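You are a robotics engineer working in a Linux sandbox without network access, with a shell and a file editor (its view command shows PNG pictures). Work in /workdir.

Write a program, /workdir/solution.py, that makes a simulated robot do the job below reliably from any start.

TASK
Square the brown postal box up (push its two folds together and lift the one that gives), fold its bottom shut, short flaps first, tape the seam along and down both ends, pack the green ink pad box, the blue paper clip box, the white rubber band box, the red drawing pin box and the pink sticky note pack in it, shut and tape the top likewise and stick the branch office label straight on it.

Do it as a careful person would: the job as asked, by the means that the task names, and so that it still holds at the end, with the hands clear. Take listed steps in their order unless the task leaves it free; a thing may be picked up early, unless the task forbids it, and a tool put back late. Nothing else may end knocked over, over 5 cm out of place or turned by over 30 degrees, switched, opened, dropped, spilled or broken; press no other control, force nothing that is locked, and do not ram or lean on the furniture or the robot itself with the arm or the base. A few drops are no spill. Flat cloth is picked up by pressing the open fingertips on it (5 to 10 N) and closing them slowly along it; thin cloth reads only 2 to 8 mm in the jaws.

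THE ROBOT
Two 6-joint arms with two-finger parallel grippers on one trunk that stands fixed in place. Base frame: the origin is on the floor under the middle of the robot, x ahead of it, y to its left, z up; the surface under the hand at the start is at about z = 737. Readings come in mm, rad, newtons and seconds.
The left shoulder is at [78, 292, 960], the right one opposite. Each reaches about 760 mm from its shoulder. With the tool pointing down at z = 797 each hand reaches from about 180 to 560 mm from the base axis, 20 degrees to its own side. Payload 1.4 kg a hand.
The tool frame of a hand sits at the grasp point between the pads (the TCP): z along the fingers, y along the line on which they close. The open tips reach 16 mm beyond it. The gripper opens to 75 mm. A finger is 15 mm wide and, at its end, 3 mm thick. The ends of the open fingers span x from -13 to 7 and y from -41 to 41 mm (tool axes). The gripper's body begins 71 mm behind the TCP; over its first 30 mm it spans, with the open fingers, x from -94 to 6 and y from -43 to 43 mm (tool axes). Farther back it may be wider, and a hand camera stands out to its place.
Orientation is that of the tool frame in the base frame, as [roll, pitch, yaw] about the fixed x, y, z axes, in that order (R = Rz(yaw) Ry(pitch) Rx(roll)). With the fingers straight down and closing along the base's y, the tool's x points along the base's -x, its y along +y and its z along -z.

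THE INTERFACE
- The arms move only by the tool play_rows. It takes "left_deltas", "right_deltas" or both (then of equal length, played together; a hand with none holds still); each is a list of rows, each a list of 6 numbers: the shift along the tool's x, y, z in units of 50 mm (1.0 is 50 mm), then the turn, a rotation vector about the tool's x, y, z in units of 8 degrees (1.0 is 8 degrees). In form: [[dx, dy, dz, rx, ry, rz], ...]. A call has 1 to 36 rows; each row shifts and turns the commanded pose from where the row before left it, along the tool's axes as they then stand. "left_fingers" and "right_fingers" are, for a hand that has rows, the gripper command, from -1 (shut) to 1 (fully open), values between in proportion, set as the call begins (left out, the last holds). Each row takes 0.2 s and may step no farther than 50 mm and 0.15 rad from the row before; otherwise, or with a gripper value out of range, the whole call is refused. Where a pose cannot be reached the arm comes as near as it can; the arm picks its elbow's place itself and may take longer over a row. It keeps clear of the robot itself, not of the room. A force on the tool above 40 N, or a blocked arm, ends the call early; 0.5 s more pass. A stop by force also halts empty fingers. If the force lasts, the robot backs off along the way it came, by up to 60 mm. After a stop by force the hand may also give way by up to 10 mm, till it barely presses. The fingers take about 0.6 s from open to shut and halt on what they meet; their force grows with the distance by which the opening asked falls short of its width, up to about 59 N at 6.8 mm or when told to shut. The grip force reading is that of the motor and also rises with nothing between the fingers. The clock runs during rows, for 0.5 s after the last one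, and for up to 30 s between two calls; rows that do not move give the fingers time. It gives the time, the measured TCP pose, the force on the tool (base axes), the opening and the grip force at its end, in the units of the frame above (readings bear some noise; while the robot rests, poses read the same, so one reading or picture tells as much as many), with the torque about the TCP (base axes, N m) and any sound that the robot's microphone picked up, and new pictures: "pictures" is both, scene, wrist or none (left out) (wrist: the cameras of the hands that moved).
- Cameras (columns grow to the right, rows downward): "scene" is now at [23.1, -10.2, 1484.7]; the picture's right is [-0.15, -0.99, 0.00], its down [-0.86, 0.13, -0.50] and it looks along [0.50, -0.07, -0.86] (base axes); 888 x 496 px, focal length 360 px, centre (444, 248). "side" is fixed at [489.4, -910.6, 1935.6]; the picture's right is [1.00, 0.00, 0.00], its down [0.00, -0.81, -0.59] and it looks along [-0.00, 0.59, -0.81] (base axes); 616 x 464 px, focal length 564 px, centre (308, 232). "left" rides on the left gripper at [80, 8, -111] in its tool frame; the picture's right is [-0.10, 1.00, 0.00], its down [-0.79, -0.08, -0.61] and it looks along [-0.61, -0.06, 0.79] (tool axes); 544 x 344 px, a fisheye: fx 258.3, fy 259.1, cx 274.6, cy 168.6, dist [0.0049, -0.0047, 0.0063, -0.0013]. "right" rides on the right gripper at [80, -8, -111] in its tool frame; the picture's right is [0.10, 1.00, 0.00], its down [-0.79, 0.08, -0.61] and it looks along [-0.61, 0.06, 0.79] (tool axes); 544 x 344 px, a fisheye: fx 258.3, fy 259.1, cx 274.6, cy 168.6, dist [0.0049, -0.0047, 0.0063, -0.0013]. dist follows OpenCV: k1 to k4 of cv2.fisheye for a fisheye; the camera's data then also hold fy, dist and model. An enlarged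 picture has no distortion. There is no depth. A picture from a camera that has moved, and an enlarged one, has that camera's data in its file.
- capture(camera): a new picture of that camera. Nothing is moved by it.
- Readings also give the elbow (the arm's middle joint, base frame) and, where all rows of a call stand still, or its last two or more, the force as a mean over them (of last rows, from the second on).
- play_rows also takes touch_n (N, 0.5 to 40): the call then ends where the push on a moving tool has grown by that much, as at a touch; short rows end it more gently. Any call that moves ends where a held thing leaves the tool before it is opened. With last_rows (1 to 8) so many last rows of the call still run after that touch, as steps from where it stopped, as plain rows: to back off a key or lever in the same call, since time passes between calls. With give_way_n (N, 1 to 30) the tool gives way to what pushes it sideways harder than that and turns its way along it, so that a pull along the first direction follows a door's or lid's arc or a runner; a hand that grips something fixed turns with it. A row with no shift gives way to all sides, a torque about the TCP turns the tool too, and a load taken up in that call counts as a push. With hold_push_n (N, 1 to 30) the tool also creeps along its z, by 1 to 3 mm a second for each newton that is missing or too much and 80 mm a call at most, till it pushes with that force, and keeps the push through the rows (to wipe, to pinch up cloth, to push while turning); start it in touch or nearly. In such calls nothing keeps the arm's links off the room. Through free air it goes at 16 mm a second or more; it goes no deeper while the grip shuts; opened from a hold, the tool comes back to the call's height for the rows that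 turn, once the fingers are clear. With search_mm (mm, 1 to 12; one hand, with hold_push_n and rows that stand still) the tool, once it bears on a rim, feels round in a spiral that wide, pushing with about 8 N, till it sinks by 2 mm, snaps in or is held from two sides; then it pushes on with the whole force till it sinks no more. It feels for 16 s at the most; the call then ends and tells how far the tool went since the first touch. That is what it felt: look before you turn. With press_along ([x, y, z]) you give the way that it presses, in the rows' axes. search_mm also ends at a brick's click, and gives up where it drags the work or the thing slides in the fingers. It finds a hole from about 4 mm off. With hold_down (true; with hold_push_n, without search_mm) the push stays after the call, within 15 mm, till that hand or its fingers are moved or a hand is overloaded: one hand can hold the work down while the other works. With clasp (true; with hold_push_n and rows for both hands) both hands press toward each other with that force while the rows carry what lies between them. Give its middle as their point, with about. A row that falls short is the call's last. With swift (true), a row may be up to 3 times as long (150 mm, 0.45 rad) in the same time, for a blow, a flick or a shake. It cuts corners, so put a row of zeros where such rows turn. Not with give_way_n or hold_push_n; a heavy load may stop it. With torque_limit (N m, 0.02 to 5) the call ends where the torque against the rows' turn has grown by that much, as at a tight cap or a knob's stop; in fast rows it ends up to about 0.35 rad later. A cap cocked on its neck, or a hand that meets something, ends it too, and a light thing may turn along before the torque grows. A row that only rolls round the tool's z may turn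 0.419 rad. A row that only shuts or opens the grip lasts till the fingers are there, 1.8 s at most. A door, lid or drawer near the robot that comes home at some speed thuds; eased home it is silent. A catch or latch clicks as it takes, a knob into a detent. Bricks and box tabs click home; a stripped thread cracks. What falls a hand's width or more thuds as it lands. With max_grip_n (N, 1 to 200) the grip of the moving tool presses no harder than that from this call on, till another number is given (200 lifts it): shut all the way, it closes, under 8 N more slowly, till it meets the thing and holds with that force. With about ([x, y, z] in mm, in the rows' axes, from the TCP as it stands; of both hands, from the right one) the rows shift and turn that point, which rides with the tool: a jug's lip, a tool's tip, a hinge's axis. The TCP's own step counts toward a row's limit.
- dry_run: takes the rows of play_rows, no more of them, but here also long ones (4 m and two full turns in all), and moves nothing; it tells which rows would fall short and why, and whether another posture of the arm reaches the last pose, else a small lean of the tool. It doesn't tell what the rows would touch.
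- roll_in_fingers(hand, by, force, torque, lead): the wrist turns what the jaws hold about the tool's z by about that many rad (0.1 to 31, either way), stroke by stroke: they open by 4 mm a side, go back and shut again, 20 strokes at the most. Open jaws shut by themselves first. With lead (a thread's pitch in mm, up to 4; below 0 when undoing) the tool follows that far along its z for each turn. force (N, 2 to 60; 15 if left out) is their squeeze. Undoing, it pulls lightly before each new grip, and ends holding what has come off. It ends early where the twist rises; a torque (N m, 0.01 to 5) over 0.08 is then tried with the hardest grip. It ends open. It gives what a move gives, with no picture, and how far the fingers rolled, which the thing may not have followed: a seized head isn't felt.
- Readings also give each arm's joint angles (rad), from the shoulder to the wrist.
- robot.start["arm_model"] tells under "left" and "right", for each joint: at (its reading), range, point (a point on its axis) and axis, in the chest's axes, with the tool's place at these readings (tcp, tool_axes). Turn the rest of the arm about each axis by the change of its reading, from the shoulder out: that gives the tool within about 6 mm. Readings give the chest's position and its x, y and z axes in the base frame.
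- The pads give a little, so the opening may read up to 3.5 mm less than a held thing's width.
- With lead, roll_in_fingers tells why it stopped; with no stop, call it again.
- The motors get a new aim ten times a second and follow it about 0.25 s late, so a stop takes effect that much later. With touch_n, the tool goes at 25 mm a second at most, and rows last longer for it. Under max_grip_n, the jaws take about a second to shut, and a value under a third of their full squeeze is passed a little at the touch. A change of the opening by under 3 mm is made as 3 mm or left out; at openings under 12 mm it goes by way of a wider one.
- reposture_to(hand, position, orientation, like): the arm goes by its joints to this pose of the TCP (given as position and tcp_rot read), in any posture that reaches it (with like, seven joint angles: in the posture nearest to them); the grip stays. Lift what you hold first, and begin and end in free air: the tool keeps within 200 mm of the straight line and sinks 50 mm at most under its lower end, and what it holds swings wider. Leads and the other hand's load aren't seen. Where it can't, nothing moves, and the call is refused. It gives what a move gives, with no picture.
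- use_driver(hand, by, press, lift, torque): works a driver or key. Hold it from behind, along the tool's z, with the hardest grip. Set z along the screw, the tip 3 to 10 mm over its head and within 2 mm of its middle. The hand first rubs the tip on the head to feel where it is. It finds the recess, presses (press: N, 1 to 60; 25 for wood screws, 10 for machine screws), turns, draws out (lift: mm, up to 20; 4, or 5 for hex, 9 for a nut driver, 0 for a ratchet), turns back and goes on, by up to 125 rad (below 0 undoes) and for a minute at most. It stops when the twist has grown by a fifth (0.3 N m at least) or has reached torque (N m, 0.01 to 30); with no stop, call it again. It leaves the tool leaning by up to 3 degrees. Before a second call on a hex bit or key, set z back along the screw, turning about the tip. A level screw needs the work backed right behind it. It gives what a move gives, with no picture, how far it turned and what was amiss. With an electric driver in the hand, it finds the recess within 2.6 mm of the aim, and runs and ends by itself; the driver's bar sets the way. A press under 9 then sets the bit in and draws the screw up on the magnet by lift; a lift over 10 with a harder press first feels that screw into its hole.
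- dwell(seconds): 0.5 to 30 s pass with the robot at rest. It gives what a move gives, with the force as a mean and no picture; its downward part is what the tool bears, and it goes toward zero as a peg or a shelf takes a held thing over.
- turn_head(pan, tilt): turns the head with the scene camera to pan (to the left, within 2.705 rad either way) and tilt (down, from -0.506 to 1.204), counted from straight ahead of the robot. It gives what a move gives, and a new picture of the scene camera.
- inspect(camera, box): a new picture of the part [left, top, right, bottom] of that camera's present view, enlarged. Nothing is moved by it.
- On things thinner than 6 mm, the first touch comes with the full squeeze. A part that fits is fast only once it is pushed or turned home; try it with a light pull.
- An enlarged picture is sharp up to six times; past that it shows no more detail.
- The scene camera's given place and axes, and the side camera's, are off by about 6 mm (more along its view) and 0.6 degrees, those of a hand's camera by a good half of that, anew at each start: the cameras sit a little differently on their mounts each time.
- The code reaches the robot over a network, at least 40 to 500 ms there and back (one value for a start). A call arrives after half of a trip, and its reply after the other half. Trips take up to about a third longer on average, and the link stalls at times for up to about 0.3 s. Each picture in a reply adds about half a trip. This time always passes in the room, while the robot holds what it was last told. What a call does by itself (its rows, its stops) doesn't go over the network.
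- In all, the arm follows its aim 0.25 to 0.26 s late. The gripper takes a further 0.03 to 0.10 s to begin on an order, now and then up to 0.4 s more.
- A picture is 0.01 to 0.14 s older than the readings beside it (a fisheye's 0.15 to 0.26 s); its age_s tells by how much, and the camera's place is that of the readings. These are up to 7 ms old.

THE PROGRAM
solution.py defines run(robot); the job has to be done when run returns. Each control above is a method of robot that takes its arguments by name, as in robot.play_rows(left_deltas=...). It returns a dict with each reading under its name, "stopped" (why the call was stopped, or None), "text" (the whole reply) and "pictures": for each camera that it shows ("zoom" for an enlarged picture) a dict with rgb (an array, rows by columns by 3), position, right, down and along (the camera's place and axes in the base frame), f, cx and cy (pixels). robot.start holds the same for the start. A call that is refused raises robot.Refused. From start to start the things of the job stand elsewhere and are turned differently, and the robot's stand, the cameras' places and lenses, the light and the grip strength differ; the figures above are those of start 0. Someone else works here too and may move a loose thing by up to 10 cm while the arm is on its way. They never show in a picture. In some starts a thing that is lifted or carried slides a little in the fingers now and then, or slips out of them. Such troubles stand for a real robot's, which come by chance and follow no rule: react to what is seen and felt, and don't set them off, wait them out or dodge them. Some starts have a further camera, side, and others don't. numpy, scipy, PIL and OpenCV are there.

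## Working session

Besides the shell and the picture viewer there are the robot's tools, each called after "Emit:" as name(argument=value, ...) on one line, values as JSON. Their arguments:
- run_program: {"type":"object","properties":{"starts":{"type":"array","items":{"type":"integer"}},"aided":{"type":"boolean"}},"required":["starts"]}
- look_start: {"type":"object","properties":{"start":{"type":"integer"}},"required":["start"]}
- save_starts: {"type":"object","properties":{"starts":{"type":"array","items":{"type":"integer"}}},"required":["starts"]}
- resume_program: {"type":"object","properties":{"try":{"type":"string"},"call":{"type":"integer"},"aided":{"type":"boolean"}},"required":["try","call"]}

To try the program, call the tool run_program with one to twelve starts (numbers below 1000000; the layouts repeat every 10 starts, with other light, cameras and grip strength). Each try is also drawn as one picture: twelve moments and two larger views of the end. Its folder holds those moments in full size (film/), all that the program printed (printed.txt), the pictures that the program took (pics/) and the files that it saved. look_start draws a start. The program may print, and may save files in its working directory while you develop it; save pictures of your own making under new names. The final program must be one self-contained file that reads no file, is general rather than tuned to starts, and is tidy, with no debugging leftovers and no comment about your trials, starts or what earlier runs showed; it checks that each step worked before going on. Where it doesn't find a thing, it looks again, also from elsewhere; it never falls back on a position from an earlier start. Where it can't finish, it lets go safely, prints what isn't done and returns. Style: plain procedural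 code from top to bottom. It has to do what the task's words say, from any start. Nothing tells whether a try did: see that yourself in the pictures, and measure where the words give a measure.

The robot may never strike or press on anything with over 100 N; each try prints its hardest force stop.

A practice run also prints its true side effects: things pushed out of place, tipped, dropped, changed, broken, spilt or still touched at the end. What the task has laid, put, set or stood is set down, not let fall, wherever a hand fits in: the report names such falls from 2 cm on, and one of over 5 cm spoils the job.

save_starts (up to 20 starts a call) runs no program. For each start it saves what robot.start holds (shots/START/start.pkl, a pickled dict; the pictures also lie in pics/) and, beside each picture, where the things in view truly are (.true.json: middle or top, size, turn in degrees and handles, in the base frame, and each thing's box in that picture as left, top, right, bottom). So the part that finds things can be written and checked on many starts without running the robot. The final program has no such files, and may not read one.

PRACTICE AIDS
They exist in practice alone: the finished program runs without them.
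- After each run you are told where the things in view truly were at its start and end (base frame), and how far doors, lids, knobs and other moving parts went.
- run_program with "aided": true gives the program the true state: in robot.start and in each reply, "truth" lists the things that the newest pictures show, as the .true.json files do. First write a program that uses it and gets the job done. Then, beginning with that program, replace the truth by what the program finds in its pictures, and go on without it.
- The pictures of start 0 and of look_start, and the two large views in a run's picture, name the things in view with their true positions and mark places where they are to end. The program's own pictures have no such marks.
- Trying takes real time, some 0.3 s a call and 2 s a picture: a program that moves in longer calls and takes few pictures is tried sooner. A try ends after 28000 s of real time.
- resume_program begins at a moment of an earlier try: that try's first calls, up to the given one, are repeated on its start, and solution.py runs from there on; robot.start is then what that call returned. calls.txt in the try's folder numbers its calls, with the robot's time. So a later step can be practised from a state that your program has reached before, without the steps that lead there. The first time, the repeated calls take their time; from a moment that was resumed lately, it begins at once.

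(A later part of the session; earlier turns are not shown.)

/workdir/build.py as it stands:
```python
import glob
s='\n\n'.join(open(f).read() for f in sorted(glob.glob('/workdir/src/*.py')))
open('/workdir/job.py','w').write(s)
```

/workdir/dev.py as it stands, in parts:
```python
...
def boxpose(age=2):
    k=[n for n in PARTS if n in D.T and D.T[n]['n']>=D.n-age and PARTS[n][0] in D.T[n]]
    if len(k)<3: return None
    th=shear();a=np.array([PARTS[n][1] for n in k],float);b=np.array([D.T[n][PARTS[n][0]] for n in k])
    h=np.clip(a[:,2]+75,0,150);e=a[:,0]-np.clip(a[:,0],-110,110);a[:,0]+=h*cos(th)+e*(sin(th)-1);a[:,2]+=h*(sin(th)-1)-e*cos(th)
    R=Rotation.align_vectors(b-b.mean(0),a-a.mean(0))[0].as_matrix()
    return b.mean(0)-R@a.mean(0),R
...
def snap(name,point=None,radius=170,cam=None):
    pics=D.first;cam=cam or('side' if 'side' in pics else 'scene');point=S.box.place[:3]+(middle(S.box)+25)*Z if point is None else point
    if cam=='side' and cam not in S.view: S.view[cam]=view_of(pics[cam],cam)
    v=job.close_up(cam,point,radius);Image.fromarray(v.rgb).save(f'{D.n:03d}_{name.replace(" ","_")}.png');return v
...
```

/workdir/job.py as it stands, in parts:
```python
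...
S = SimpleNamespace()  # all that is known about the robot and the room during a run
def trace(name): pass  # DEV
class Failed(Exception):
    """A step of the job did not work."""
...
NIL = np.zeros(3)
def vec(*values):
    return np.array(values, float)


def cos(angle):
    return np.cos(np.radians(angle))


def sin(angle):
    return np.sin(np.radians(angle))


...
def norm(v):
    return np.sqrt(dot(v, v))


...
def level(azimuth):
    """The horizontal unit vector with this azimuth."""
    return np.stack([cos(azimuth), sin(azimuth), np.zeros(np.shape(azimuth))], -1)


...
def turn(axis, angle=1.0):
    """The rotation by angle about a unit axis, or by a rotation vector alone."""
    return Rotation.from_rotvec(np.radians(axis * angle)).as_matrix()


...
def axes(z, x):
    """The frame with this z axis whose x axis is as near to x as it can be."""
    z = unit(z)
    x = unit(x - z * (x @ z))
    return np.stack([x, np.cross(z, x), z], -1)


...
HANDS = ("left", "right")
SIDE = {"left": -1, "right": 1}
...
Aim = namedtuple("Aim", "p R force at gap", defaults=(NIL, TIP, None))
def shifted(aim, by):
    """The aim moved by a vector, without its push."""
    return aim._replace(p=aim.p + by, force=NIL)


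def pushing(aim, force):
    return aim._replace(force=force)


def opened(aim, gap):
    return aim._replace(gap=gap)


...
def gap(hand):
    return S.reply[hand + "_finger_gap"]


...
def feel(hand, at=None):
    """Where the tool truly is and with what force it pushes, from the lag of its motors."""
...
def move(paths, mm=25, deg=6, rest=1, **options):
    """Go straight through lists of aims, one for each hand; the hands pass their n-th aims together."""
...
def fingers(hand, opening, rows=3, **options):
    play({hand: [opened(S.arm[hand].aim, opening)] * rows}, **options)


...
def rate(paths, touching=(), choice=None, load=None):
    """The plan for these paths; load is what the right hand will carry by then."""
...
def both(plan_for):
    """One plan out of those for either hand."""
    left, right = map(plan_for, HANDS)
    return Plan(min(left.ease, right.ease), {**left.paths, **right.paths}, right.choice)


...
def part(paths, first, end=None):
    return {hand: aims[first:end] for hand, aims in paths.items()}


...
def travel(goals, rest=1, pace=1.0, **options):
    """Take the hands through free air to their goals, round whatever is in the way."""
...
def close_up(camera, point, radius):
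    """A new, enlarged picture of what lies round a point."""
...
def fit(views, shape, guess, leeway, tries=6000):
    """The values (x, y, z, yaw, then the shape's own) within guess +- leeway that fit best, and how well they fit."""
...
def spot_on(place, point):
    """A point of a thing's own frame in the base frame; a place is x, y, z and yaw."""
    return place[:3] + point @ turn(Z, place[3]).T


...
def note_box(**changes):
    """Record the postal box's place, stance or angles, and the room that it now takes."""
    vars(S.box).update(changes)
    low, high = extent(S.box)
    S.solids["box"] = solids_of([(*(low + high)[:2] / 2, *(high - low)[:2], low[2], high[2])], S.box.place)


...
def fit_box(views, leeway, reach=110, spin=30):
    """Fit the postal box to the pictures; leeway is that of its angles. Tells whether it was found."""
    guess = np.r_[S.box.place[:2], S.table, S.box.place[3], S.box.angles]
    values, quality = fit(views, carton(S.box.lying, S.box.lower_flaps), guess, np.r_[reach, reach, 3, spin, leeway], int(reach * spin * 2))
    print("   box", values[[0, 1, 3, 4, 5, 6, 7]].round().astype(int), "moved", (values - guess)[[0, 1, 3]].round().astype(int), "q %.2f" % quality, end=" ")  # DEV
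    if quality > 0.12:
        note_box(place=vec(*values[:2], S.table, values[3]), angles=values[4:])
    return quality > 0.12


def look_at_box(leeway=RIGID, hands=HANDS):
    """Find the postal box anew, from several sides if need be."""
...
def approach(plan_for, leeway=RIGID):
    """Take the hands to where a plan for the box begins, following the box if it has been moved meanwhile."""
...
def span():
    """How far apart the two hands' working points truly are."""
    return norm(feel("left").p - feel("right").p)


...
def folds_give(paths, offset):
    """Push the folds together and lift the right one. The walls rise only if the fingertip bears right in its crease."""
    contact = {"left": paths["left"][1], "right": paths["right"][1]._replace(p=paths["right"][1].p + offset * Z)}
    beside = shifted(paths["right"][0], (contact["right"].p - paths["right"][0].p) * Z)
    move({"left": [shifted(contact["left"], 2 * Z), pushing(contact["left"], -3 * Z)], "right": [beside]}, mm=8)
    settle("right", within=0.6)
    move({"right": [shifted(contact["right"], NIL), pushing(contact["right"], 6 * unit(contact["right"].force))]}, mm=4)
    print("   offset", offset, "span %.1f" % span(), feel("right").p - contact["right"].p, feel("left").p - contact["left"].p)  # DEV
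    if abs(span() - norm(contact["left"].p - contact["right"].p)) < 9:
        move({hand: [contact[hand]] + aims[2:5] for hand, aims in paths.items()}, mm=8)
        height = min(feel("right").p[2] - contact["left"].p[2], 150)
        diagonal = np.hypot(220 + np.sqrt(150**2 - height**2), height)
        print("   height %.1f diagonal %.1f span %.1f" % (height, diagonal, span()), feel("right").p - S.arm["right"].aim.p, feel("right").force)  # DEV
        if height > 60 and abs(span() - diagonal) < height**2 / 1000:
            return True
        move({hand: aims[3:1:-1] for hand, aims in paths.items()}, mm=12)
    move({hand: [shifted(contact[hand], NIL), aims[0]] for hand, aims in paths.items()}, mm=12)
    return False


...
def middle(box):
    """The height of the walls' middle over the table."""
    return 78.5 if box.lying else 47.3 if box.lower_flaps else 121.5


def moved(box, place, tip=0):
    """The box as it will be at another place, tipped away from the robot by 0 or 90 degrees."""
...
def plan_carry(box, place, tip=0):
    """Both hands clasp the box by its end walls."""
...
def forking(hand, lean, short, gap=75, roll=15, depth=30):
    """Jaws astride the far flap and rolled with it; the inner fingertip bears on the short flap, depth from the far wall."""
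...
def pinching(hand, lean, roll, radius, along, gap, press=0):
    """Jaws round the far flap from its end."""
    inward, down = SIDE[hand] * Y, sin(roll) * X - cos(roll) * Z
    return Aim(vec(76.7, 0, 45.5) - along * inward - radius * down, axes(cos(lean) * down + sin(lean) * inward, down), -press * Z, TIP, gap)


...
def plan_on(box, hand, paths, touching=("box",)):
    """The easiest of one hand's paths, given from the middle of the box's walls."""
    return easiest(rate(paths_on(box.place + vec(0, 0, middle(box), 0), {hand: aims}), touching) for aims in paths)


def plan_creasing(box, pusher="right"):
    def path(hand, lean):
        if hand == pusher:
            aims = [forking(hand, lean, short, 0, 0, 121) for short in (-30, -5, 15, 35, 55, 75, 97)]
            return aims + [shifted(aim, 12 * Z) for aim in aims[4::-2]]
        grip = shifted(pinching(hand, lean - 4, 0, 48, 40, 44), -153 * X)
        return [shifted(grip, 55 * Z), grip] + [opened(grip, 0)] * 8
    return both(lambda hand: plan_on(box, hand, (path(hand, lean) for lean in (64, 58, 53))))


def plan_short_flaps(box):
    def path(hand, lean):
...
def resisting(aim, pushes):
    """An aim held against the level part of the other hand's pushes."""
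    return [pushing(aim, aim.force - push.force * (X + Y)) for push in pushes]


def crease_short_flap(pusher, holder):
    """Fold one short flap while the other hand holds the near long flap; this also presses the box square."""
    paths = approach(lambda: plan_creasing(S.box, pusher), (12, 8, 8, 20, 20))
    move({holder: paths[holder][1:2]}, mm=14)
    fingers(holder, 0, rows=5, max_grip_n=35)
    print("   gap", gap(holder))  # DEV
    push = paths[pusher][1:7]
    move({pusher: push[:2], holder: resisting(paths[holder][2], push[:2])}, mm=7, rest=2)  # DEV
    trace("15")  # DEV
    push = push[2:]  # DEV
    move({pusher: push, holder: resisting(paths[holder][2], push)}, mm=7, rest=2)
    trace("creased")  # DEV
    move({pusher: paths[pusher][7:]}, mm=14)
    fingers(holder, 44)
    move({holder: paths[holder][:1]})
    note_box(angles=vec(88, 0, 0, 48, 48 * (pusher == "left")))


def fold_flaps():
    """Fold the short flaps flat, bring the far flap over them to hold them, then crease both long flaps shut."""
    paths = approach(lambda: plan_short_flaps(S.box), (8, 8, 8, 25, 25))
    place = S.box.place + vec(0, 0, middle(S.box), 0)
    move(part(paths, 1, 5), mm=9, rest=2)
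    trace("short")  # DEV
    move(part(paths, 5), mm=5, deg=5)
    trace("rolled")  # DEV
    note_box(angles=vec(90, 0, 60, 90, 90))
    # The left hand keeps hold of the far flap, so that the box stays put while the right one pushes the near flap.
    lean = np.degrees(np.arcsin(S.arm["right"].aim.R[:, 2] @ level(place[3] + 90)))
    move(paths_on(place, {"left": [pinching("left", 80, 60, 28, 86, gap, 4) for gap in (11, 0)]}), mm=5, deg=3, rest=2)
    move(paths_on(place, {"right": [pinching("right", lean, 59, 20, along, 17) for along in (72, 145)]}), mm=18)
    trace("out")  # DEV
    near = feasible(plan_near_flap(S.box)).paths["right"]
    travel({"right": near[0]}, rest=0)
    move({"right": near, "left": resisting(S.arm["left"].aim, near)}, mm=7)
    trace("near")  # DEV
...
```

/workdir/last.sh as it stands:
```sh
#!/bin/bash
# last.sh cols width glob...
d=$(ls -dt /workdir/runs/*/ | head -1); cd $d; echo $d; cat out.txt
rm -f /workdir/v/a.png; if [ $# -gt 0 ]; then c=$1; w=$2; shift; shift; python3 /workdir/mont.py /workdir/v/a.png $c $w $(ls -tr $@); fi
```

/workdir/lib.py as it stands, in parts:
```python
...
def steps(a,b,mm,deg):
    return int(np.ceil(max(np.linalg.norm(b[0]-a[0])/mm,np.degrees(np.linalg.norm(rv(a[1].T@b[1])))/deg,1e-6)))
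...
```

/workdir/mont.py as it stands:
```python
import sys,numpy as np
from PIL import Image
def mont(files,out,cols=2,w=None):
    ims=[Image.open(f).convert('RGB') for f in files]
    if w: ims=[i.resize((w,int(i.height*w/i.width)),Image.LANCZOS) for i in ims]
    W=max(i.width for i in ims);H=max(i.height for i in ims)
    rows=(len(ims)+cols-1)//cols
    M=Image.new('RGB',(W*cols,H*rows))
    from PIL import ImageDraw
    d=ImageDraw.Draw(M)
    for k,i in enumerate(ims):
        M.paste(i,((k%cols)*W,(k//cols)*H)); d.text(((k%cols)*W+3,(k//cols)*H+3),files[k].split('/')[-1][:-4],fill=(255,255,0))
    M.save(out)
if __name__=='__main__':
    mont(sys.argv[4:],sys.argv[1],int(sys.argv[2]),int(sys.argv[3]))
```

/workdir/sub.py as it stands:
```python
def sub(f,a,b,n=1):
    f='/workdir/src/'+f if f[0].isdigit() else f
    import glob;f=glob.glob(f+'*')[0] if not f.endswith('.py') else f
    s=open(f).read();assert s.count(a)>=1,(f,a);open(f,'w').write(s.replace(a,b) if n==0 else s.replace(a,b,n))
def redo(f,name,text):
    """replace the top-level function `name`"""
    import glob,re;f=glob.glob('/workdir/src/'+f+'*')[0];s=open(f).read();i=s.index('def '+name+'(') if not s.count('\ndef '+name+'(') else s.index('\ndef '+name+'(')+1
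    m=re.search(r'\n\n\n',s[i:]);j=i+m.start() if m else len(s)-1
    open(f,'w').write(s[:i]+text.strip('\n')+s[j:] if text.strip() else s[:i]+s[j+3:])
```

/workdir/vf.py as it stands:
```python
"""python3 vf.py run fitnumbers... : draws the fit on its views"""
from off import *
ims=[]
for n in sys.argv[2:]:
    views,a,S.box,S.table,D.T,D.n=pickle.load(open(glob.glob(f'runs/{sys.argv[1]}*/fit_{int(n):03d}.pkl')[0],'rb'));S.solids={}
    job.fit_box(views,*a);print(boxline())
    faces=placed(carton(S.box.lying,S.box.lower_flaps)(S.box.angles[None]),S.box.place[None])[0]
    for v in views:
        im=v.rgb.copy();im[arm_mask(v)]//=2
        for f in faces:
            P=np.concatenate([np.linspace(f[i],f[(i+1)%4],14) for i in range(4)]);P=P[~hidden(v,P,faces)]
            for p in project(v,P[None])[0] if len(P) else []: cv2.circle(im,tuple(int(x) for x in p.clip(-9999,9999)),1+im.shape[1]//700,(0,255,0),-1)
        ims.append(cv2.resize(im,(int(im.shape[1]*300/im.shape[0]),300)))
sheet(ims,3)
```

View /workdir/v/a.png

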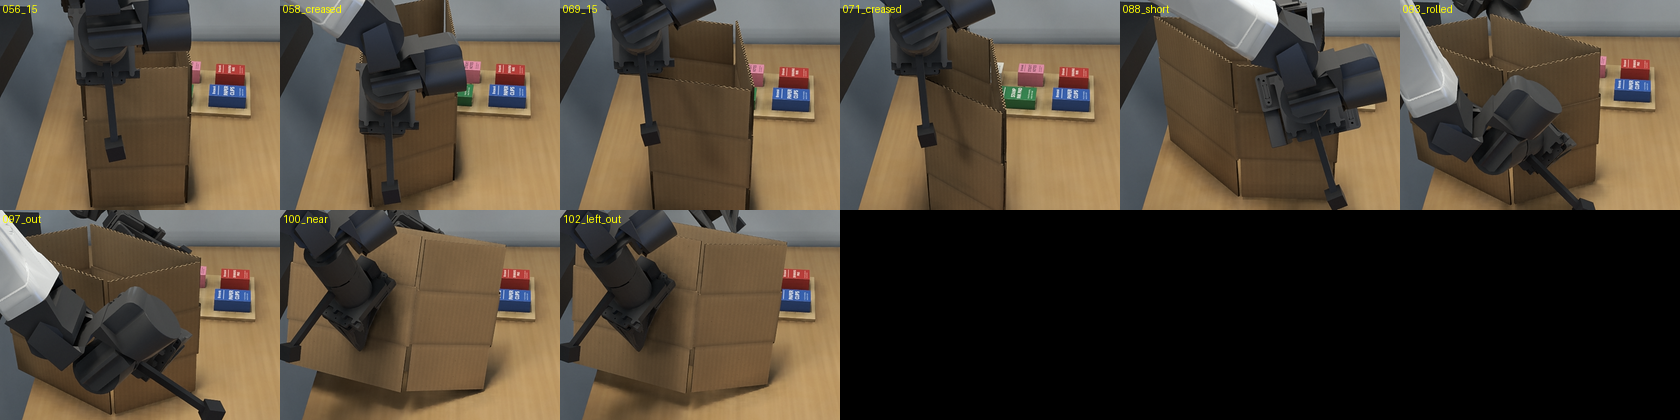

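```bash
cd /workdir && python3 - <<'EOF'
from sub import *
redo('64','plan_creasing','''def plan_creasing(box, pusher="right"):
    def path(hand, lean):
        if hand == pusher:
            aims = [forking(hand, lean, short, 40, 0, 142) for short in (-35, -5, 15, 35, 55, 75, 97)]
            back = [shifted(aim, 12 * Z) for aim in aims[4::-2]]
            return aims[:2] + [pushing(aim, aim.force + 2.5 * SIDE[hand] * Y) for aim in aims[2:]] + back
        grip = shifted(pinching(hand, lean - 4, 0, 48, 40, 44), -153 * X)
        return [shifted(grip, 55 * Z), grip] + [opened(grip, 0)] * 8
    squared = moved(box, np.r_[spot_on(box.place, 75 * (X - level(90 - box.angles[0]) * (1, -1, 0))), box.place[3]])
    return both(lambda hand: plan_on(squared, hand, (path(hand, lean) for lean in (64, 58, 53))))
''')
redo('64','crease_short_flap','''def astray(*hands):
    """How far the hands are from their aims at the most."""
    return max(norm(feel(hand).p - S.arm[hand].aim.p) for hand in hands)


def crease_short_flap(pusher, holder):
    """Fold one short flap while the other hand holds the near long flap; the two fingertips also press the box square."""
    paths = approach(lambda: plan_creasing(S.box, pusher), (15, 8, 8, 50, 50))
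    move({holder: paths[holder][1:2]}, mm=14)
    fingers(holder, 0, rows=5, max_grip_n=35)
    print("   gap", gap(holder))  # DEV
    for push in (paths[pusher][1:3], paths[pusher][3:4], paths[pusher][4:5], paths[pusher][5:7]):
        move({pusher: push, holder: resisting(paths[holder][2], push)}, mm=7, rest=2)
        trace("push")  # DEV
        folds = astray(pusher) < 20
        if not folds:
            break
    move({pusher: paths[pusher][7 if folds else -1:]}, mm=14)
    fingers(holder, 44)
    move({holder: paths[holder][:1]})
    if not folds:
        raise Failed("a short flap did not fold")
    note_box(angles=vec(88, 0, 0, 48, 48 * (pusher == "left")))
''')
sub('55',"values[[0, 1, 3, 4, 5, 6, 7]]","values[[0, 1, 3, 4, 5, 6, 7, 8]]")
sub('64','''    trace("short")  # DEV
''','''    trace("short")  # DEV
    if astray(*HANDS) > 20:
        move({hand: aims[1::-1] for hand, aims in paths.items()})
        raise Failed("the short flaps did not go flat")
''')
EOF
python3 build.py
```

```text
(no output)
```

Emit:
resume_program(try="047_start6", call=48, aided=true)

```text
start 6: the program ran to its end; ended at 256 s after 67 calls; force stops 0; side effects: none; picture: runs/051_start6/film.png
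truly, at the start (base frame, mm): brown postal box middle [453.0, 29.0, 744.0], turned -87.0 degrees; green ink pad box middle [482.0, 236.0, 761.0], turned 87.0 degrees; brown postal box inside top [413.0, 27.0, 820.0], turned -87.0 degrees; blue paper clip box middle [592.0, 231.0, 763.0], turned 87.0 degrees; white rubber band box middle [418.0, 329.0, 765.0], turned 87.0 degrees; red drawing pin box middle [600.0, 320.0, 764.0], turned 87.0 degrees; pink sticky note pack middle [512.0, 324.0, 766.0], turned 87.0 degrees; branch office label middle [492.0, -503.0, 817.0], turned -90.0 degrees; brown postal box back bottom flap middle [377.0, -125.0, 753.0], turned to 0.0 degrees (shut 90.0, open 0.0); brown postal box right bottom flap middle [383.0, -160.0, 746.0], turned to -0.0 degrees (shut 90.0, open 0.0); goods board middle [506.0, 280.0, 746.0], turned 87.0 degrees; brown postal box front bottom flap middle [369.0, 25.0, 744.0], turned to 0.0 degrees (shut 90.0, open 0.0); brown postal box left bottom flap middle [371.0, 60.0, 750.0], turned to 0.0 degrees (shut 90.0, open 0.0); brown postal box back wall middle [461.0, -120.0, 753.0], turned to 178.0 degrees (shut 90.0, open 0.0); brown postal box right wall middle [463.0, -156.0, 746.0], turned to 2.0 degrees (shut 90.0, open 0.0); brown postal box left wall middle [451.0, 64.0, 750.0], turned to 2.0 degrees (shut 90.0, open 0.0)
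truly, at the end (base frame, mm): brown postal box middle [393.0, -210.0, 863.0], turned -27.0 degrees; green ink pad box middle [482.0, 236.0, 761.0], turned 87.0 degrees; brown postal box inside top [427.0, -141.0, 903.0], turned -27.0 degrees; blue paper clip box middle [592.0, 231.0, 763.0], turned 87.0 degrees; white rubber band box middle [418.0, 329.0, 765.0], turned 87.0 degrees; red drawing pin box middle [600.0, 320.0, 764.0], turned 87.0 degrees; pink sticky note pack middle [512.0, 324.0, 766.0], turned 87.0 degrees; branch office label middle [492.0, -503.0, 817.0], turned -90.0 degrees; brown postal box right wall middle [528.0, -192.0, 863.0], turned to 89.7 degrees (shut 90.0, open 0.0); brown postal box left wall middle [328.0, -91.0, 863.0], turned to 89.7 degrees (shut 90.0, open 0.0); brown postal box right bottom flap middle [494.0, -174.0, 907.0], turned to 87.0 degrees (shut 90.0, open 0.0); brown postal box right top flap middle [528.0, -192.0, 783.0], turned to -0.0 degrees (shut 90.0, open 0.0); brown postal box left bottom flap middle [362.0, -108.0, 907.0], turned to 87.2 degrees (shut 90.0, open 0.0); brown postal box left top flap middle [328.0, -91.0, 783.0], turned to 0.0 degrees (shut 90.0, open 0.0); brown postal box back wall middle [463.0, -73.0, 863.0], turned to 90.3 degrees (shut 90.0, open 0.0); brown postal box back bottom flap middle [450.0, -98.0, 934.0], turned to 48.0 degrees (shut 90.0, open 0.0)
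truly, parts that move: brown postal box back bottom flap turns from 90 (shut) to 0 (open) degrees: 0 at the start, -0.7 to 90.3 on the way, 48 at the end; brown postal box right bottom flap turns from 90 (shut) to 0 (open) degrees: -0 at the start, -0 to 114.5 on the way, 87 at the end; brown postal box front bottom flap turns from 90 (shut) to 0 (open) degrees: 0 at the start, -0.9 to 90.3 on the way, 51.6 at the end; brown postal box left bottom flap turns from 90 (shut) to 0 (open) degrees: 0 at the start, 0 to 114.9 on the way, 87.2 at the end; brown postal box back wall turns from 90 (shut) to 0 (open) degrees: 178 at the start, 88.5 to 178 on the way, 90.3 at the end; brown postal box right wall turns from 90 (shut) to 0 (open) degrees: 2 at the start, 2 to 91.5 on the way, 89.7 at the end; brown postal box left wall turns from 90 (shut) to 0 (open) degrees: 2 at the start, 2 to 91.5 on the way, 89.7 at the end; brown postal box left top flap turns from 90 (shut) to 0 (open) degrees: 0 at the start, 0 to 0 on the way, 0 at the end
```

```bash
cd /workdir && ./last.sh 6 280 '[0-9]*.png'
```

```text
/workdir/runs/051_start6/
resumed /workdir/runs/047_start6/state_03_48_t108.1.pkl
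== 3 creasing its right bottom flap call 48 t 108.1
   box [431  -5   7  78   2   1   0  -2] moved [6 2 1] q 0.32 50    true [ 4.2 15.8  2.5] yaw+0.2 w=78
   box [429  -7   8  78   2   1   0  -2] moved [-2 -2  0] q 0.34 52    true [ 6.4 17.5  2.5] yaw-0.1 w=78
   gap 2.8
56 push [ 4.3 15.7  2.5] yaw+0.3 w=91 rb=21 | l[-2  0 -5]F[ 0 -6  2] r[-4 11  5]F[0 3 0]
58 push [ 4.9 14.8  2.5] yaw+0.0 w=90 rb=33 | l[-2  0 -4]F[ 0 -5  2] r[-2  5  9]F[-1  7 -5]
60 push [ 5.1 13.8  2.5] yaw-0.8 w=89 rb=54 | l[-2  0 -4]F[ 0 -4  1] r[ 1 10 10]F[-1  3 -6]
62 push [ 3.8 12.1  2.4] yaw-1.3 w=88 rb=89 | l[-2 -1 -4]F[0 0 1] r[ 5  4 11]F[ 0  2 -9]
== 4 creasing its left bottom flap call 65 t 139.7
   box [432   5   7  88   2   0  44  -1] moved [ 1 10 -1] q 0.34 67    true [1.8 3.  2.5] yaw-0.1 w=87 rb=45
   box [431   3   7  88   2   0  44  -1] moved [-1 -2  0] q 0.31 69    true [3.  5.  2.5] yaw-0.3 w=87 rb=45
   gap 2.8
73 push [4.3 3.7 2.5] yaw+0.4 w=87 lb=18 rb=45 | l[-4 -8  6]F[ 1 -4  0] r[-1  3 -1]F[-1  5  3]
75 push [4.3 3.8 2.5] yaw+0.4 w=86 lb=32 rb=45 | l[-1 -4  7]F[ 1 -7 -5] r[-1  3 -1]F[-1  4  3]
77 push [4.4 4.8 2.5] yaw+1.0 w=86 lb=54 rb=45 | l[ 3 -7  7]F[ 0 -4 -6] r[-1  4 -1]F[-1  3  3]
79 push [3.8 5.5 2.5] yaw+1.3 w=87 lb=86 rb=45 | l[ 8 -3 11]F[ 0 -2 -9] r[ 0  2 -1]F[0 0 1]
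== 5 folding its bottom call 82 t 174.9
   box [434   6   8  86   2  -1  46  45] moved [2 1 1] q 0.34 84    true [1.9 4.3 2.5] yaw+0.2 w=86 lb=44 rb=45
   box [431   3   8  86   2  -1  46  45] moved [-3 -3  0] q 0.28 86    true [5.3 7.3 2.5] yaw-0.2 w=86 lb=44 rb=45
88 short [3.2 3.7 2.5] yaw+0.1 w=87 lb=114 rb=114 | l[-7  3 -9]F[ 1  0 -5] r[ -8  -4 -10]F[ 1 -1 -4]
93 rolled [7.9 3.8 2.3] yaw-0.4 w=87 bb=59 lb=88 rb=88 | l[6 3 8]F[-1  0 -8] r[ 4 -2  7]F[ 0  0 -7]
97 out [3.1 4.1 2.5] yaw-1.0 w=87 bb=59 lb=86 rb=88 | l[ 4  1 -1]F[ 0  0 -4]
100 near [-1.7 -6.9  2.4] yaw-1.4 w=91 bb=59 fb=90 lb=90 rb=90 | l[ 0 -1  0]F[ 1 -1 -4] r[1 3 3]F[ -1  -2 -12]
102 left out [-1.7 -6.8  2.5] yaw-1.4 w=91 bb=34 fb=90 lb=90 rb=90 | r[0 3 3]F[ -1  -2 -12]
105 far [-2.7 -6.6  2.4] yaw-1.3 w=91 bb=90 fb=90 lb=90 rb=90 | l[-2 -4  0]F[ -1   1 -15] r[ 3 -1  3]F[ -1  -1 -13]
107 free [ 0.6 -4.5  2.5] yaw+0.9 w=90 bb=48 fb=52 lb=87 rb=87 |
== 6 turning it for the tape gun call 106 t 235.1
   box [433   0   8  90  52  52  90  90] moved [-1 -6  1] q 0.30 109    true [2.6 1.5 2.5] yaw+0.3 w=90 bb=48 fb=52 lb=87 rb=87
   box [432  -1   8  90  52  52  90  90] moved [-1 -1  0] q 0.21 111    true [3.7 2.1 2.5] yaw+0.1 w=90 bb=48 fb=52 lb=87 rb=87
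   span 229.6 [(array([-3. ,  0.4, -3. ]), array([ 1.5, -8.1,  0.2])), (array([-0.4,  1.7, -2.1]), array([-3.6,  5.9,  2.9]))]
   span 222.1 [(array([ -6. , -16. ,   7.5]), array([ 5.5, -0.4,  0.9])), (array([-2.7,  7.6,  2.1]), array([-8.1,  1.2,  1.8]))]
114 carried [-61.2  -6.2  11.3] yaw+6.7 TILT5 w=89 bb=48 lb=87 rb=87 | l[ -6 -16   7]F[5 0 1] r[-3  8  2]F[-8  1  2]
== end call 115 t 256.1
```

View /workdir/v/a.png

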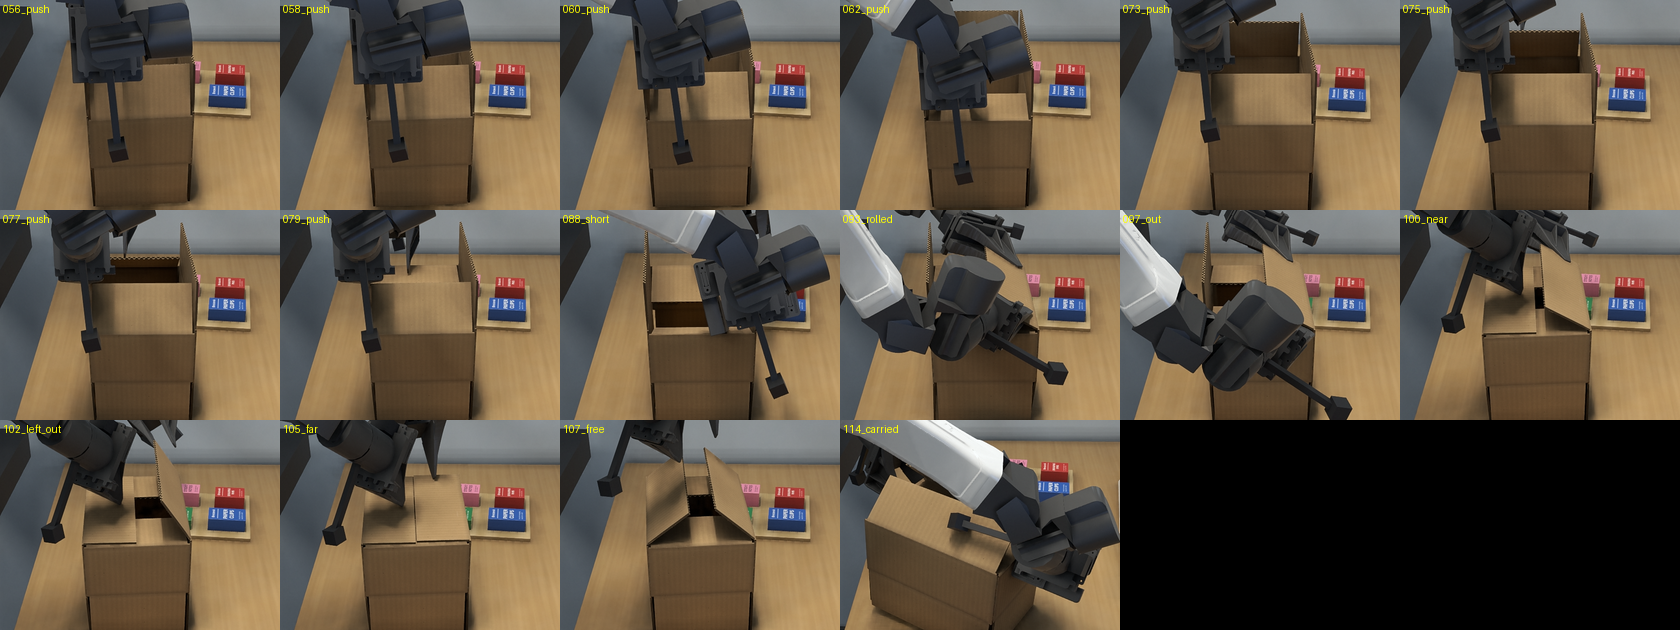

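```bash
cd /workdir
cat > exp.py <<'EOF'
from dev import *
def carry(place, tip=0):
    paths = approach(lambda: plan_carry(S.box, place, tip));p0=S.box.place;print(place)
    print({h:(paths[h][2].R.T@turn(Z,S.box.place[3])).round(2).tolist() for h in HANDS})
    move(part(paths, 1, 3), mm=10)
    trace('clasp')
    for i in range(3,len(paths['left'])-2):
        S.box.place=p0+(place-p0)*min(1,(i-3)/6)
        move(part(paths, i, i+1), mm=12, deg=5);trace('c%d'%i)
    note_box(**vars(moved(S.box, place, tip)))
    move(part(paths, -2), mm=10);trace('end')
job.carry=carry
def setup(steps):
    return steps[:7]
EOF
```

```text
(no output)
```

Emit:
resume_program(try="051_start6", call=106, aided=true)

```text
start 6: the program ran to its end; ended at 264 s after 24 calls; force stops 0; side effects: none; picture: runs/052_start6/film.png
truly, at the start (base frame, mm): brown postal box middle [453.0, 29.0, 744.0], turned -87.0 degrees; green ink pad box middle [482.0, 236.0, 761.0], turned 87.0 degrees; brown postal box inside top [413.0, 27.0, 820.0], turned -87.0 degrees; blue paper clip box middle [592.0, 231.0, 763.0], turned 87.0 degrees; white rubber band box middle [418.0, 329.0, 765.0], turned 87.0 degrees; red drawing pin box middle [600.0, 320.0, 764.0], turned 87.0 degrees; pink sticky note pack middle [512.0, 324.0, 766.0], turned 87.0 degrees; branch office label middle [492.0, -503.0, 817.0], turned -90.0 degrees; brown postal box back bottom flap middle [377.0, -125.0, 753.0], turned to 0.0 degrees (shut 90.0, open 0.0); brown postal box right bottom flap middle [383.0, -160.0, 746.0], turned to -0.0 degrees (shut 90.0, open 0.0); goods board middle [506.0, 280.0, 746.0], turned 87.0 degrees; brown postal box front bottom flap middle [369.0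, 25.0, 744.0], turned to 0.0 degrees (shut 90.0, open 0.0); brown postal box left bottom flap middle [371.0, 60.0, 750.0], turned to 0.0 degrees (shut 90.0, open 0.0); brown postal box back wall middle [461.0, -120.0, 753.0], turned to 178.0 degrees (shut 90.0, open 0.0); brown postal box right wall middle [463.0, -156.0, 746.0], turned to 2.0 degrees (shut 90.0, open 0.0); brown postal box left wall middle [451.0, 64.0, 750.0], turned to 2.0 degrees (shut 90.0, open 0.0)
truly, at the end (base frame, mm): brown postal box middle [394.0, -203.0, 863.0], turned -28.0 degrees; green ink pad box middle [482.0, 236.0, 761.0], turned 87.0 degrees; brown postal box inside top [430.0, -136.0, 903.0], turned -28.0 degrees; blue paper clip box middle [592.0, 231.0, 763.0], turned 87.0 degrees; white rubber band box middle [418.0, 329.0, 765.0], turned 87.0 degrees; red drawing pin box middle [600.0, 320.0, 764.0], turned 87.0 degrees; pink sticky note pack middle [512.0, 324.0, 766.0], turned 87.0 degrees; branch office label middle [492.0, -503.0, 817.0], turned -90.0 degrees; brown postal box right wall middle [529.0, -188.0, 863.0], turned to 89.8 degrees (shut 90.0, open 0.0); brown postal box left wall middle [332.0, -83.0, 863.0], turned to 89.8 degrees (shut 90.0, open 0.0); brown postal box right bottom flap middle [495.0, -170.0, 907.0], turned to 86.9 degrees (shut 90.0, open 0.0); brown postal box left bottom flap middle [365.0, -101.0, 907.0], turned to 87.1 degrees (shut 90.0, open 0.0); brown postal box right top flap middle [529.0, -189.0, 783.0], turned to -0.0 degrees (shut 90.0, open 0.0); brown postal box left top flap middle [332.0, -83.0, 783.0], turned to 0.0 degrees (shut 90.0, open 0.0); brown postal box back wall middle [467.0, -68.0, 863.0], turned to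 90.2 degrees (shut 90.0, open 0.0); brown postal box back bottom flap middle [453.0, -93.0, 935.0], turned to 47.9 degrees (shut 90.0, open 0.0)
truly, parts that move: brown postal box back bottom flap turns from 90 (shut) to 0 (open) degrees: 0 at the start, -0.7 to 90.3 on the way, 47.9 at the end; brown postal box right bottom flap turns from 90 (shut) to 0 (open) degrees: -0 at the start, -0 to 114.5 on the way, 86.9 at the end; brown postal box front bottom flap turns from 90 (shut) to 0 (open) degrees: 0 at the start, -0.9 to 90.3 on the way, 51.4 at the end; brown postal box left bottom flap turns from 90 (shut) to 0 (open) degrees: 0 at the start, 0 to 114.9 on the way, 87.1 at the end; brown postal box back wall turns from 90 (shut) to 0 (open) degrees: 178 at the start, 88.5 to 178 on the way, 90.2 at the end; brown postal box right wall turns from 90 (shut) to 0 (open) degrees: 2 at the start, 2 to 91.5 on the way, 89.8 at the end; brown postal box left wall turns from 90 (shut) to 0 (open) degrees: 2 at the start, 2 to 91.5 on the way, 89.8 at the end; brown postal box left top flap turns from 90 (shut) to 0 (open) degrees: 0 at the start, 0 to 0 on the way, 0 at the end
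```

```bash
cd /workdir && ./last.sh 5 320 '[0-9]*.png'
```

```text
/workdir/runs/052_start6/
resumed /workdir/runs/051_start6/state_06_107_t235.1.pkl
== 6 turning it for the tape gun call 106 t 235.1
   box [433   0   8  90  52  52  90  90] moved [-1 -6  1] q 0.30 108    true [2.7 1.3 2.5] yaw+0.3 w=90 bb=48 fb=52 lb=87 rb=87
   box [432  -1   8  90  52  52  90  90] moved [-1 -1  0] q 0.23 110    true [3.4 2.1 2.5] yaw+0.4 w=90 bb=48 fb=52 lb=87 rb=87
[454.7 -85.2 738.9  57.1]
{'left': [[0.0, 0.53, -0.85], [1.0, -0.0, 0.0], [0.0, -0.85, -0.53]], 'right': [[-0.11, 0.99, 0.09], [0.64, -0.0, 0.77], [0.76, 0.14, -0.64]]}
112 clasp [ 2.4 -1.1  2.9] yaw+0.2 w=90 bb=48 fb=51 lb=86 rb=87 | l[ 0 -1 -2]F[ 1 -7  1] r[-1  0 -3]F[-2  7  1]
114 c3 [ 2.5 -0.5  2.9] yaw+0.3 w=90 bb=48 fb=51 lb=86 rb=87 | l[-1  0 -5]F[ 1 -7  1] r[2 1 0]F[-3  6  2]
116 c4 [-12.3  -2.2   2.5] yaw-0.5 w=90 bb=48 lb=86 rb=87 | l[-1 -2  0]F[ 3 -8 -1] r[1 1 0]F[-6  5  4]
118 c5 [-27.1  -3.9   2.6] yaw-0.2 w=90 bb=48 lb=86 rb=87 | l[ 0 -2  1]F[ 4 -8  0] r[1 0 0]F[-6  5  3]
120 c6 [-40.7  -3.3   2.7] yaw-0.1 w=90 bb=48 lb=86 rb=87 | l[ 0  0 -1]F[ 5 -7  0] r[-1  1  0]F[-6  5  2]
122 c7 [-57.8  -8.   10.6] yaw+5.9 TILT4 w=89 bb=48 lb=87 rb=86 | l[-3 -8  3]F[ 5 -5  1] r[0 1 0]F[-7  4  2]
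124 c8 [-57.9  -6.9  10.4] yaw+6.8 TILT4 w=89 bb=48 lb=87 rb=86 | l[ -5 -10   3]F[ 5 -2  1] r[-2  5  0]F[-7  3  2]
126 c9 [-58.3  -7.4  11.2] yaw+7.0 TILT5 w=89 bb=47 lb=87 rb=86 | l[ -3 -15   9]F[ 5 -1  0] r[-3  4 -1]F[-8  2  2]
128 c10 [-58.5  -7.   10.8] yaw+6.8 TILT4 w=89 bb=47 lb=87 rb=86 | l[ -4 -12   4]F[ 6 -2  0] r[-4  4  2]F[-7  3  1]
130 end [-55.6  -6.8   2.9] yaw+4.7 w=89 bb=47 lb=87 rb=86 |
== end call 129 t 263.5
```

View /workdir/v/a.png

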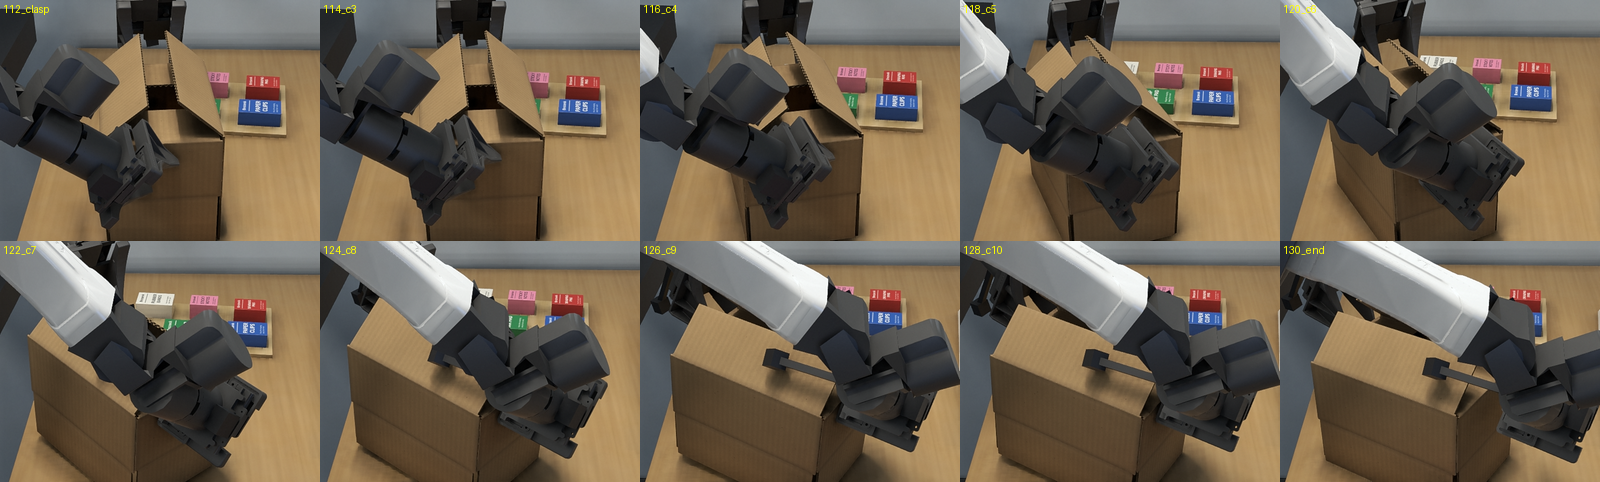

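```bash
cd /workdir && cat > exp.py <<'EOF'
from dev import *
def test():
    for slant,roll,g in ((1,90,50),(12,90,50),(32,90,50),(32,20,50),(-32,20,50),(-15,60,50),(1,90,0)):
        look_at_box();c=S.box.place[:3]+middle(S.box)*Z;R=turn(Z,S.box.place[3]);A={}
        for hand in HANDS:
            inward, onward = SIDE[hand] * Y, cos(roll) * X - sin(roll) * Z
            tool = axes(cos(slant) * inward + abs(sin(slant)) * onward, slant * onward)
            A[hand]=Aim(c+R@(20*Z-115*inward),R@tool,R@inward,vec(-8*np.sign(slant),0,14),g)
        print('STYLE',slant,roll,g,'ease',rate({h:[A[h]] for h in HANDS},('box',)).ease.round())
        travel({h:shifted(a,-30*a.force) for h,a in A.items()})
        out=[]
        for F in (3,6,14):
            move({h:[shifted(a,NIL),pushing(a,a.force*F)] for h,a in A.items()},mm=10)
            z0=np.mean([feel(h).p[2] for h in HANDS])
            move({h:[pushing(shifted(a,18*Z),a.force*F)] for h,a in A.items()},mm=5,rest=5)
            job.close_up('side',c,200);b=boxpose(0)
            out.append('F%d hands %.0f box %.0f'%(F,np.mean([feel(h).p[2] for h in HANDS])-z0,b[0][2]-c[2]-2.5))
            move({h:[pushing(a,a.force*F)] for h,a in A.items()},mm=5)
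        print('   ',out)
        move({h:[shifted(a,NIL),shifted(a,-30*a.force)] for h,a in A.items()},mm=10)
def setup(steps):
    return steps[:6]+[('t',test)]
EOF
```

```text
(no output)
```

Emit:
resume_program(try="051_start6", call=106, aided=true)

```text
start 6: the program ran to its end; ended at 475 s after 114 calls; force stops 0; side effects: post gun is still touched; picture: runs/053_start6/film.png
truly, at the start (base frame, mm): brown postal box middle [453.0, 29.0, 744.0], turned -87.0 degrees; green ink pad box middle [482.0, 236.0, 761.0], turned 87.0 degrees; brown postal box inside top [413.0, 27.0, 820.0], turned -87.0 degrees; blue paper clip box middle [592.0, 231.0, 763.0], turned 87.0 degrees; white rubber band box middle [418.0, 329.0, 765.0], turned 87.0 degrees; red drawing pin box middle [600.0, 320.0, 764.0], turned 87.0 degrees; pink sticky note pack middle [512.0, 324.0, 766.0], turned 87.0 degrees; branch office label middle [492.0, -503.0, 817.0], turned -90.0 degrees; brown postal box back bottom flap middle [377.0, -125.0, 753.0], turned to 0.0 degrees (shut 90.0, open 0.0); brown postal box right bottom flap middle [383.0, -160.0, 746.0], turned to -0.0 degrees (shut 90.0, open 0.0); goods board middle [506.0, 280.0, 746.0], turned 87.0 degrees; brown postal box front bottom flap middle [369.0, 25.0, 744.0], turned to 0.0 degrees (shut 90.0, open 0.0); brown postal box left bottom flap middle [371.0, 60.0, 750.0], turned to 0.0 degrees (shut 90.0, open 0.0); brown postal box back wall middle [461.0, -120.0, 753.0], turned to 178.0 degrees (shut 90.0, open 0.0); brown postal box right wall middle [463.0, -156.0, 746.0], turned to 2.0 degrees (shut 90.0, open 0.0); brown postal box left wall middle [451.0, 64.0, 750.0], turned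 to 2.0 degrees (shut 90.0, open 0.0)
truly, at the end (base frame, mm): brown postal box middle [376.0, -38.0, 863.0], turned -77.0 degrees; green ink pad box middle [482.0, 236.0, 761.0], turned 87.0 degrees; brown postal box inside top [451.0, -20.0, 903.0], turned -77.0 degrees; blue paper clip box middle [592.0, 231.0, 763.0], turned 87.0 degrees; white rubber band box middle [418.0, 329.0, 765.0], turned 87.0 degrees; red drawing pin box middle [600.0, 320.0, 764.0], turned 87.0 degrees; pink sticky note pack middle [512.0, 324.0, 766.0], turned 87.0 degrees; branch office label middle [492.0, -503.0, 817.0], turned -90.0 degrees; brown postal box left wall middle [425.0, 89.0, 863.0], turned to 90.1 degrees (shut 90.0, open 0.0); brown postal box right wall middle [477.0, -128.0, 863.0], turned to 90.1 degrees (shut 90.0, open 0.0); brown postal box left bottom flap middle [434.0, 52.0, 907.0], turned to 86.8 degrees (shut 90.0, open 0.0); brown postal box left top flap middle [425.0, 89.0, 783.0], turned to 0.0 degrees (shut 90.0, open 0.0); brown postal box right bottom flap middle [468.0, -91.0, 907.0], turned to 87.0 degrees (shut 90.0, open 0.0); brown postal box right top flap middle [477.0, -128.0, 783.0], turned to -0.0 degrees (shut 90.0, open 0.0); brown postal box back wall middle [525.0, -1.0, 863.0], turned to 89.9 degrees (shut 90.0, open 0.0); red tape gun middle [504.0, -317.0, 771.0], turned 2.0 degrees
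truly, parts that move: brown postal box back bottom flap turns from 90 (shut) to 0 (open) degrees: 0 at the start, 0 to 48.3 on the way, 46.6 at the end; brown postal box right bottom flap turns from 90 (shut) to 0 (open) degrees: -0 at the start, -0 to 87.4 on the way, 87 at the end; brown postal box front bottom flap turns from 90 (shut) to 0 (open) degrees: 0 at the start, 0 to 52.3 on the way, 49.9 at the end; brown postal box left bottom flap turns from 90 (shut) to 0 (open) degrees: 0 at the start, 0 to 87.2 on the way, 86.8 at the end; brown postal box back wall turns from 90 (shut) to 0 (open) degrees: 178 at the start, 89.5 to 178 on the way, 89.9 at the end; brown postal box right wall turns from 90 (shut) to 0 (open) degrees: 2 at the start, 2 to 90.5 on the way, 90.1 at the end; brown postal box left wall turns from 90 (shut) to 0 (open) degrees: 2 at the start, 2 to 90.5 on the way, 90.1 at the end; brown postal box left top flap turns from 90 (shut) to 0 (open) degrees: 0 at the start, 0 to 0 on the way, 0 at the end
```

```bash
cd /workdir && ./last.sh | grep -v "box \["
```

```text
/workdir/runs/053_start6/
resumed /workdir/runs/051_start6/state_06_107_t235.1.pkl
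== 6 t call 106 t 235.1
STYLE 1 90 50 ease -54.0
    ['F3 hands 9 box 7', 'F6 hands 9 box 7', 'F14 hands 9 box 9']
STYLE 12 90 50 ease -4.0
    ['F3 hands 15 box 10', 'F6 hands 17 box 17', 'F14 hands 14 box 13']
STYLE 32 90 50 ease 22.0
    ['F3 hands 16 box 0', 'F6 hands 15 box 0', 'F14 hands 17 box 0']
STYLE 32 20 50 ease -0.0
    ['F3 hands 21 box 21', 'F6 hands 20 box 20', 'F14 hands 19 box 19']
STYLE -32 20 50 ease 6.0
    ['F3 hands 17 box 17', 'F6 hands 16 box 16', 'F14 hands 18 box 18']
STYLE -15 60 50 ease 3.0
    ['F3 hands 14 box 13', 'F6 hands 16 box 16', 'F14 hands 13 box 14']
STYLE 1 90 0 ease -55.0
    ['F3 hands 9 box 8', 'F6 hands 7 box 6', 'F14 hands 6 box 6']
== end call 220 t 474.9
```

```bash
cd /workdir && cat > exp.py <<'EOF'
from dev import *
def test():
    for slant,roll,z in ((32,90,20),(32,90,0),(32,20,10),(-32,20,10),(-15,60,10),(-60,40,10),(-82,40,10)):
        look_at_box();c=S.box.place[:3]+middle(S.box)*Z;R=turn(Z,S.box.place[3]);A={}
        for hand in HANDS:
            inward, onward = SIDE[hand] * Y, cos(roll) * X - sin(roll) * Z
            tool = axes(cos(slant) * inward + abs(sin(slant)) * onward, slant * onward)
            A[hand]=Aim(c+R@(z*Z-115*inward),R@tool,R@inward,vec(-8*np.sign(slant),0,14),50)
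        print('STYLE',slant,roll,z,'ease',rate({h:[A[h]] for h in HANDS},('box',)).ease.round())
        travel({h:shifted(a,-30*a.force) for h,a in A.items()})
        out=[]
        move({h:[shifted(a,NIL),pushing(a,a.force*10)] for h,a in A.items()},mm=10)
        z0=np.array([feel(h).p[2] for h in HANDS]);sp=span();snap('s',A['right'].p,90,'scene')
        for T in (3,6,9,12):
            move({h:[pushing(a,a.force*10-T*Z)] for h,a in A.items()},mm=5,rest=4)
            out.append((np.array([feel(h).p[2] for h in HANDS])-z0).round().astype(int).tolist())
        print('   span %.1f'%sp,out)
        move({h:[shifted(a,-5*a.force),shifted(a,-30*a.force)] for h,a in A.items()},mm=10)
def setup(steps):
    return steps[:6]+[('t',test)]
EOF
```

```text
(no output)
```

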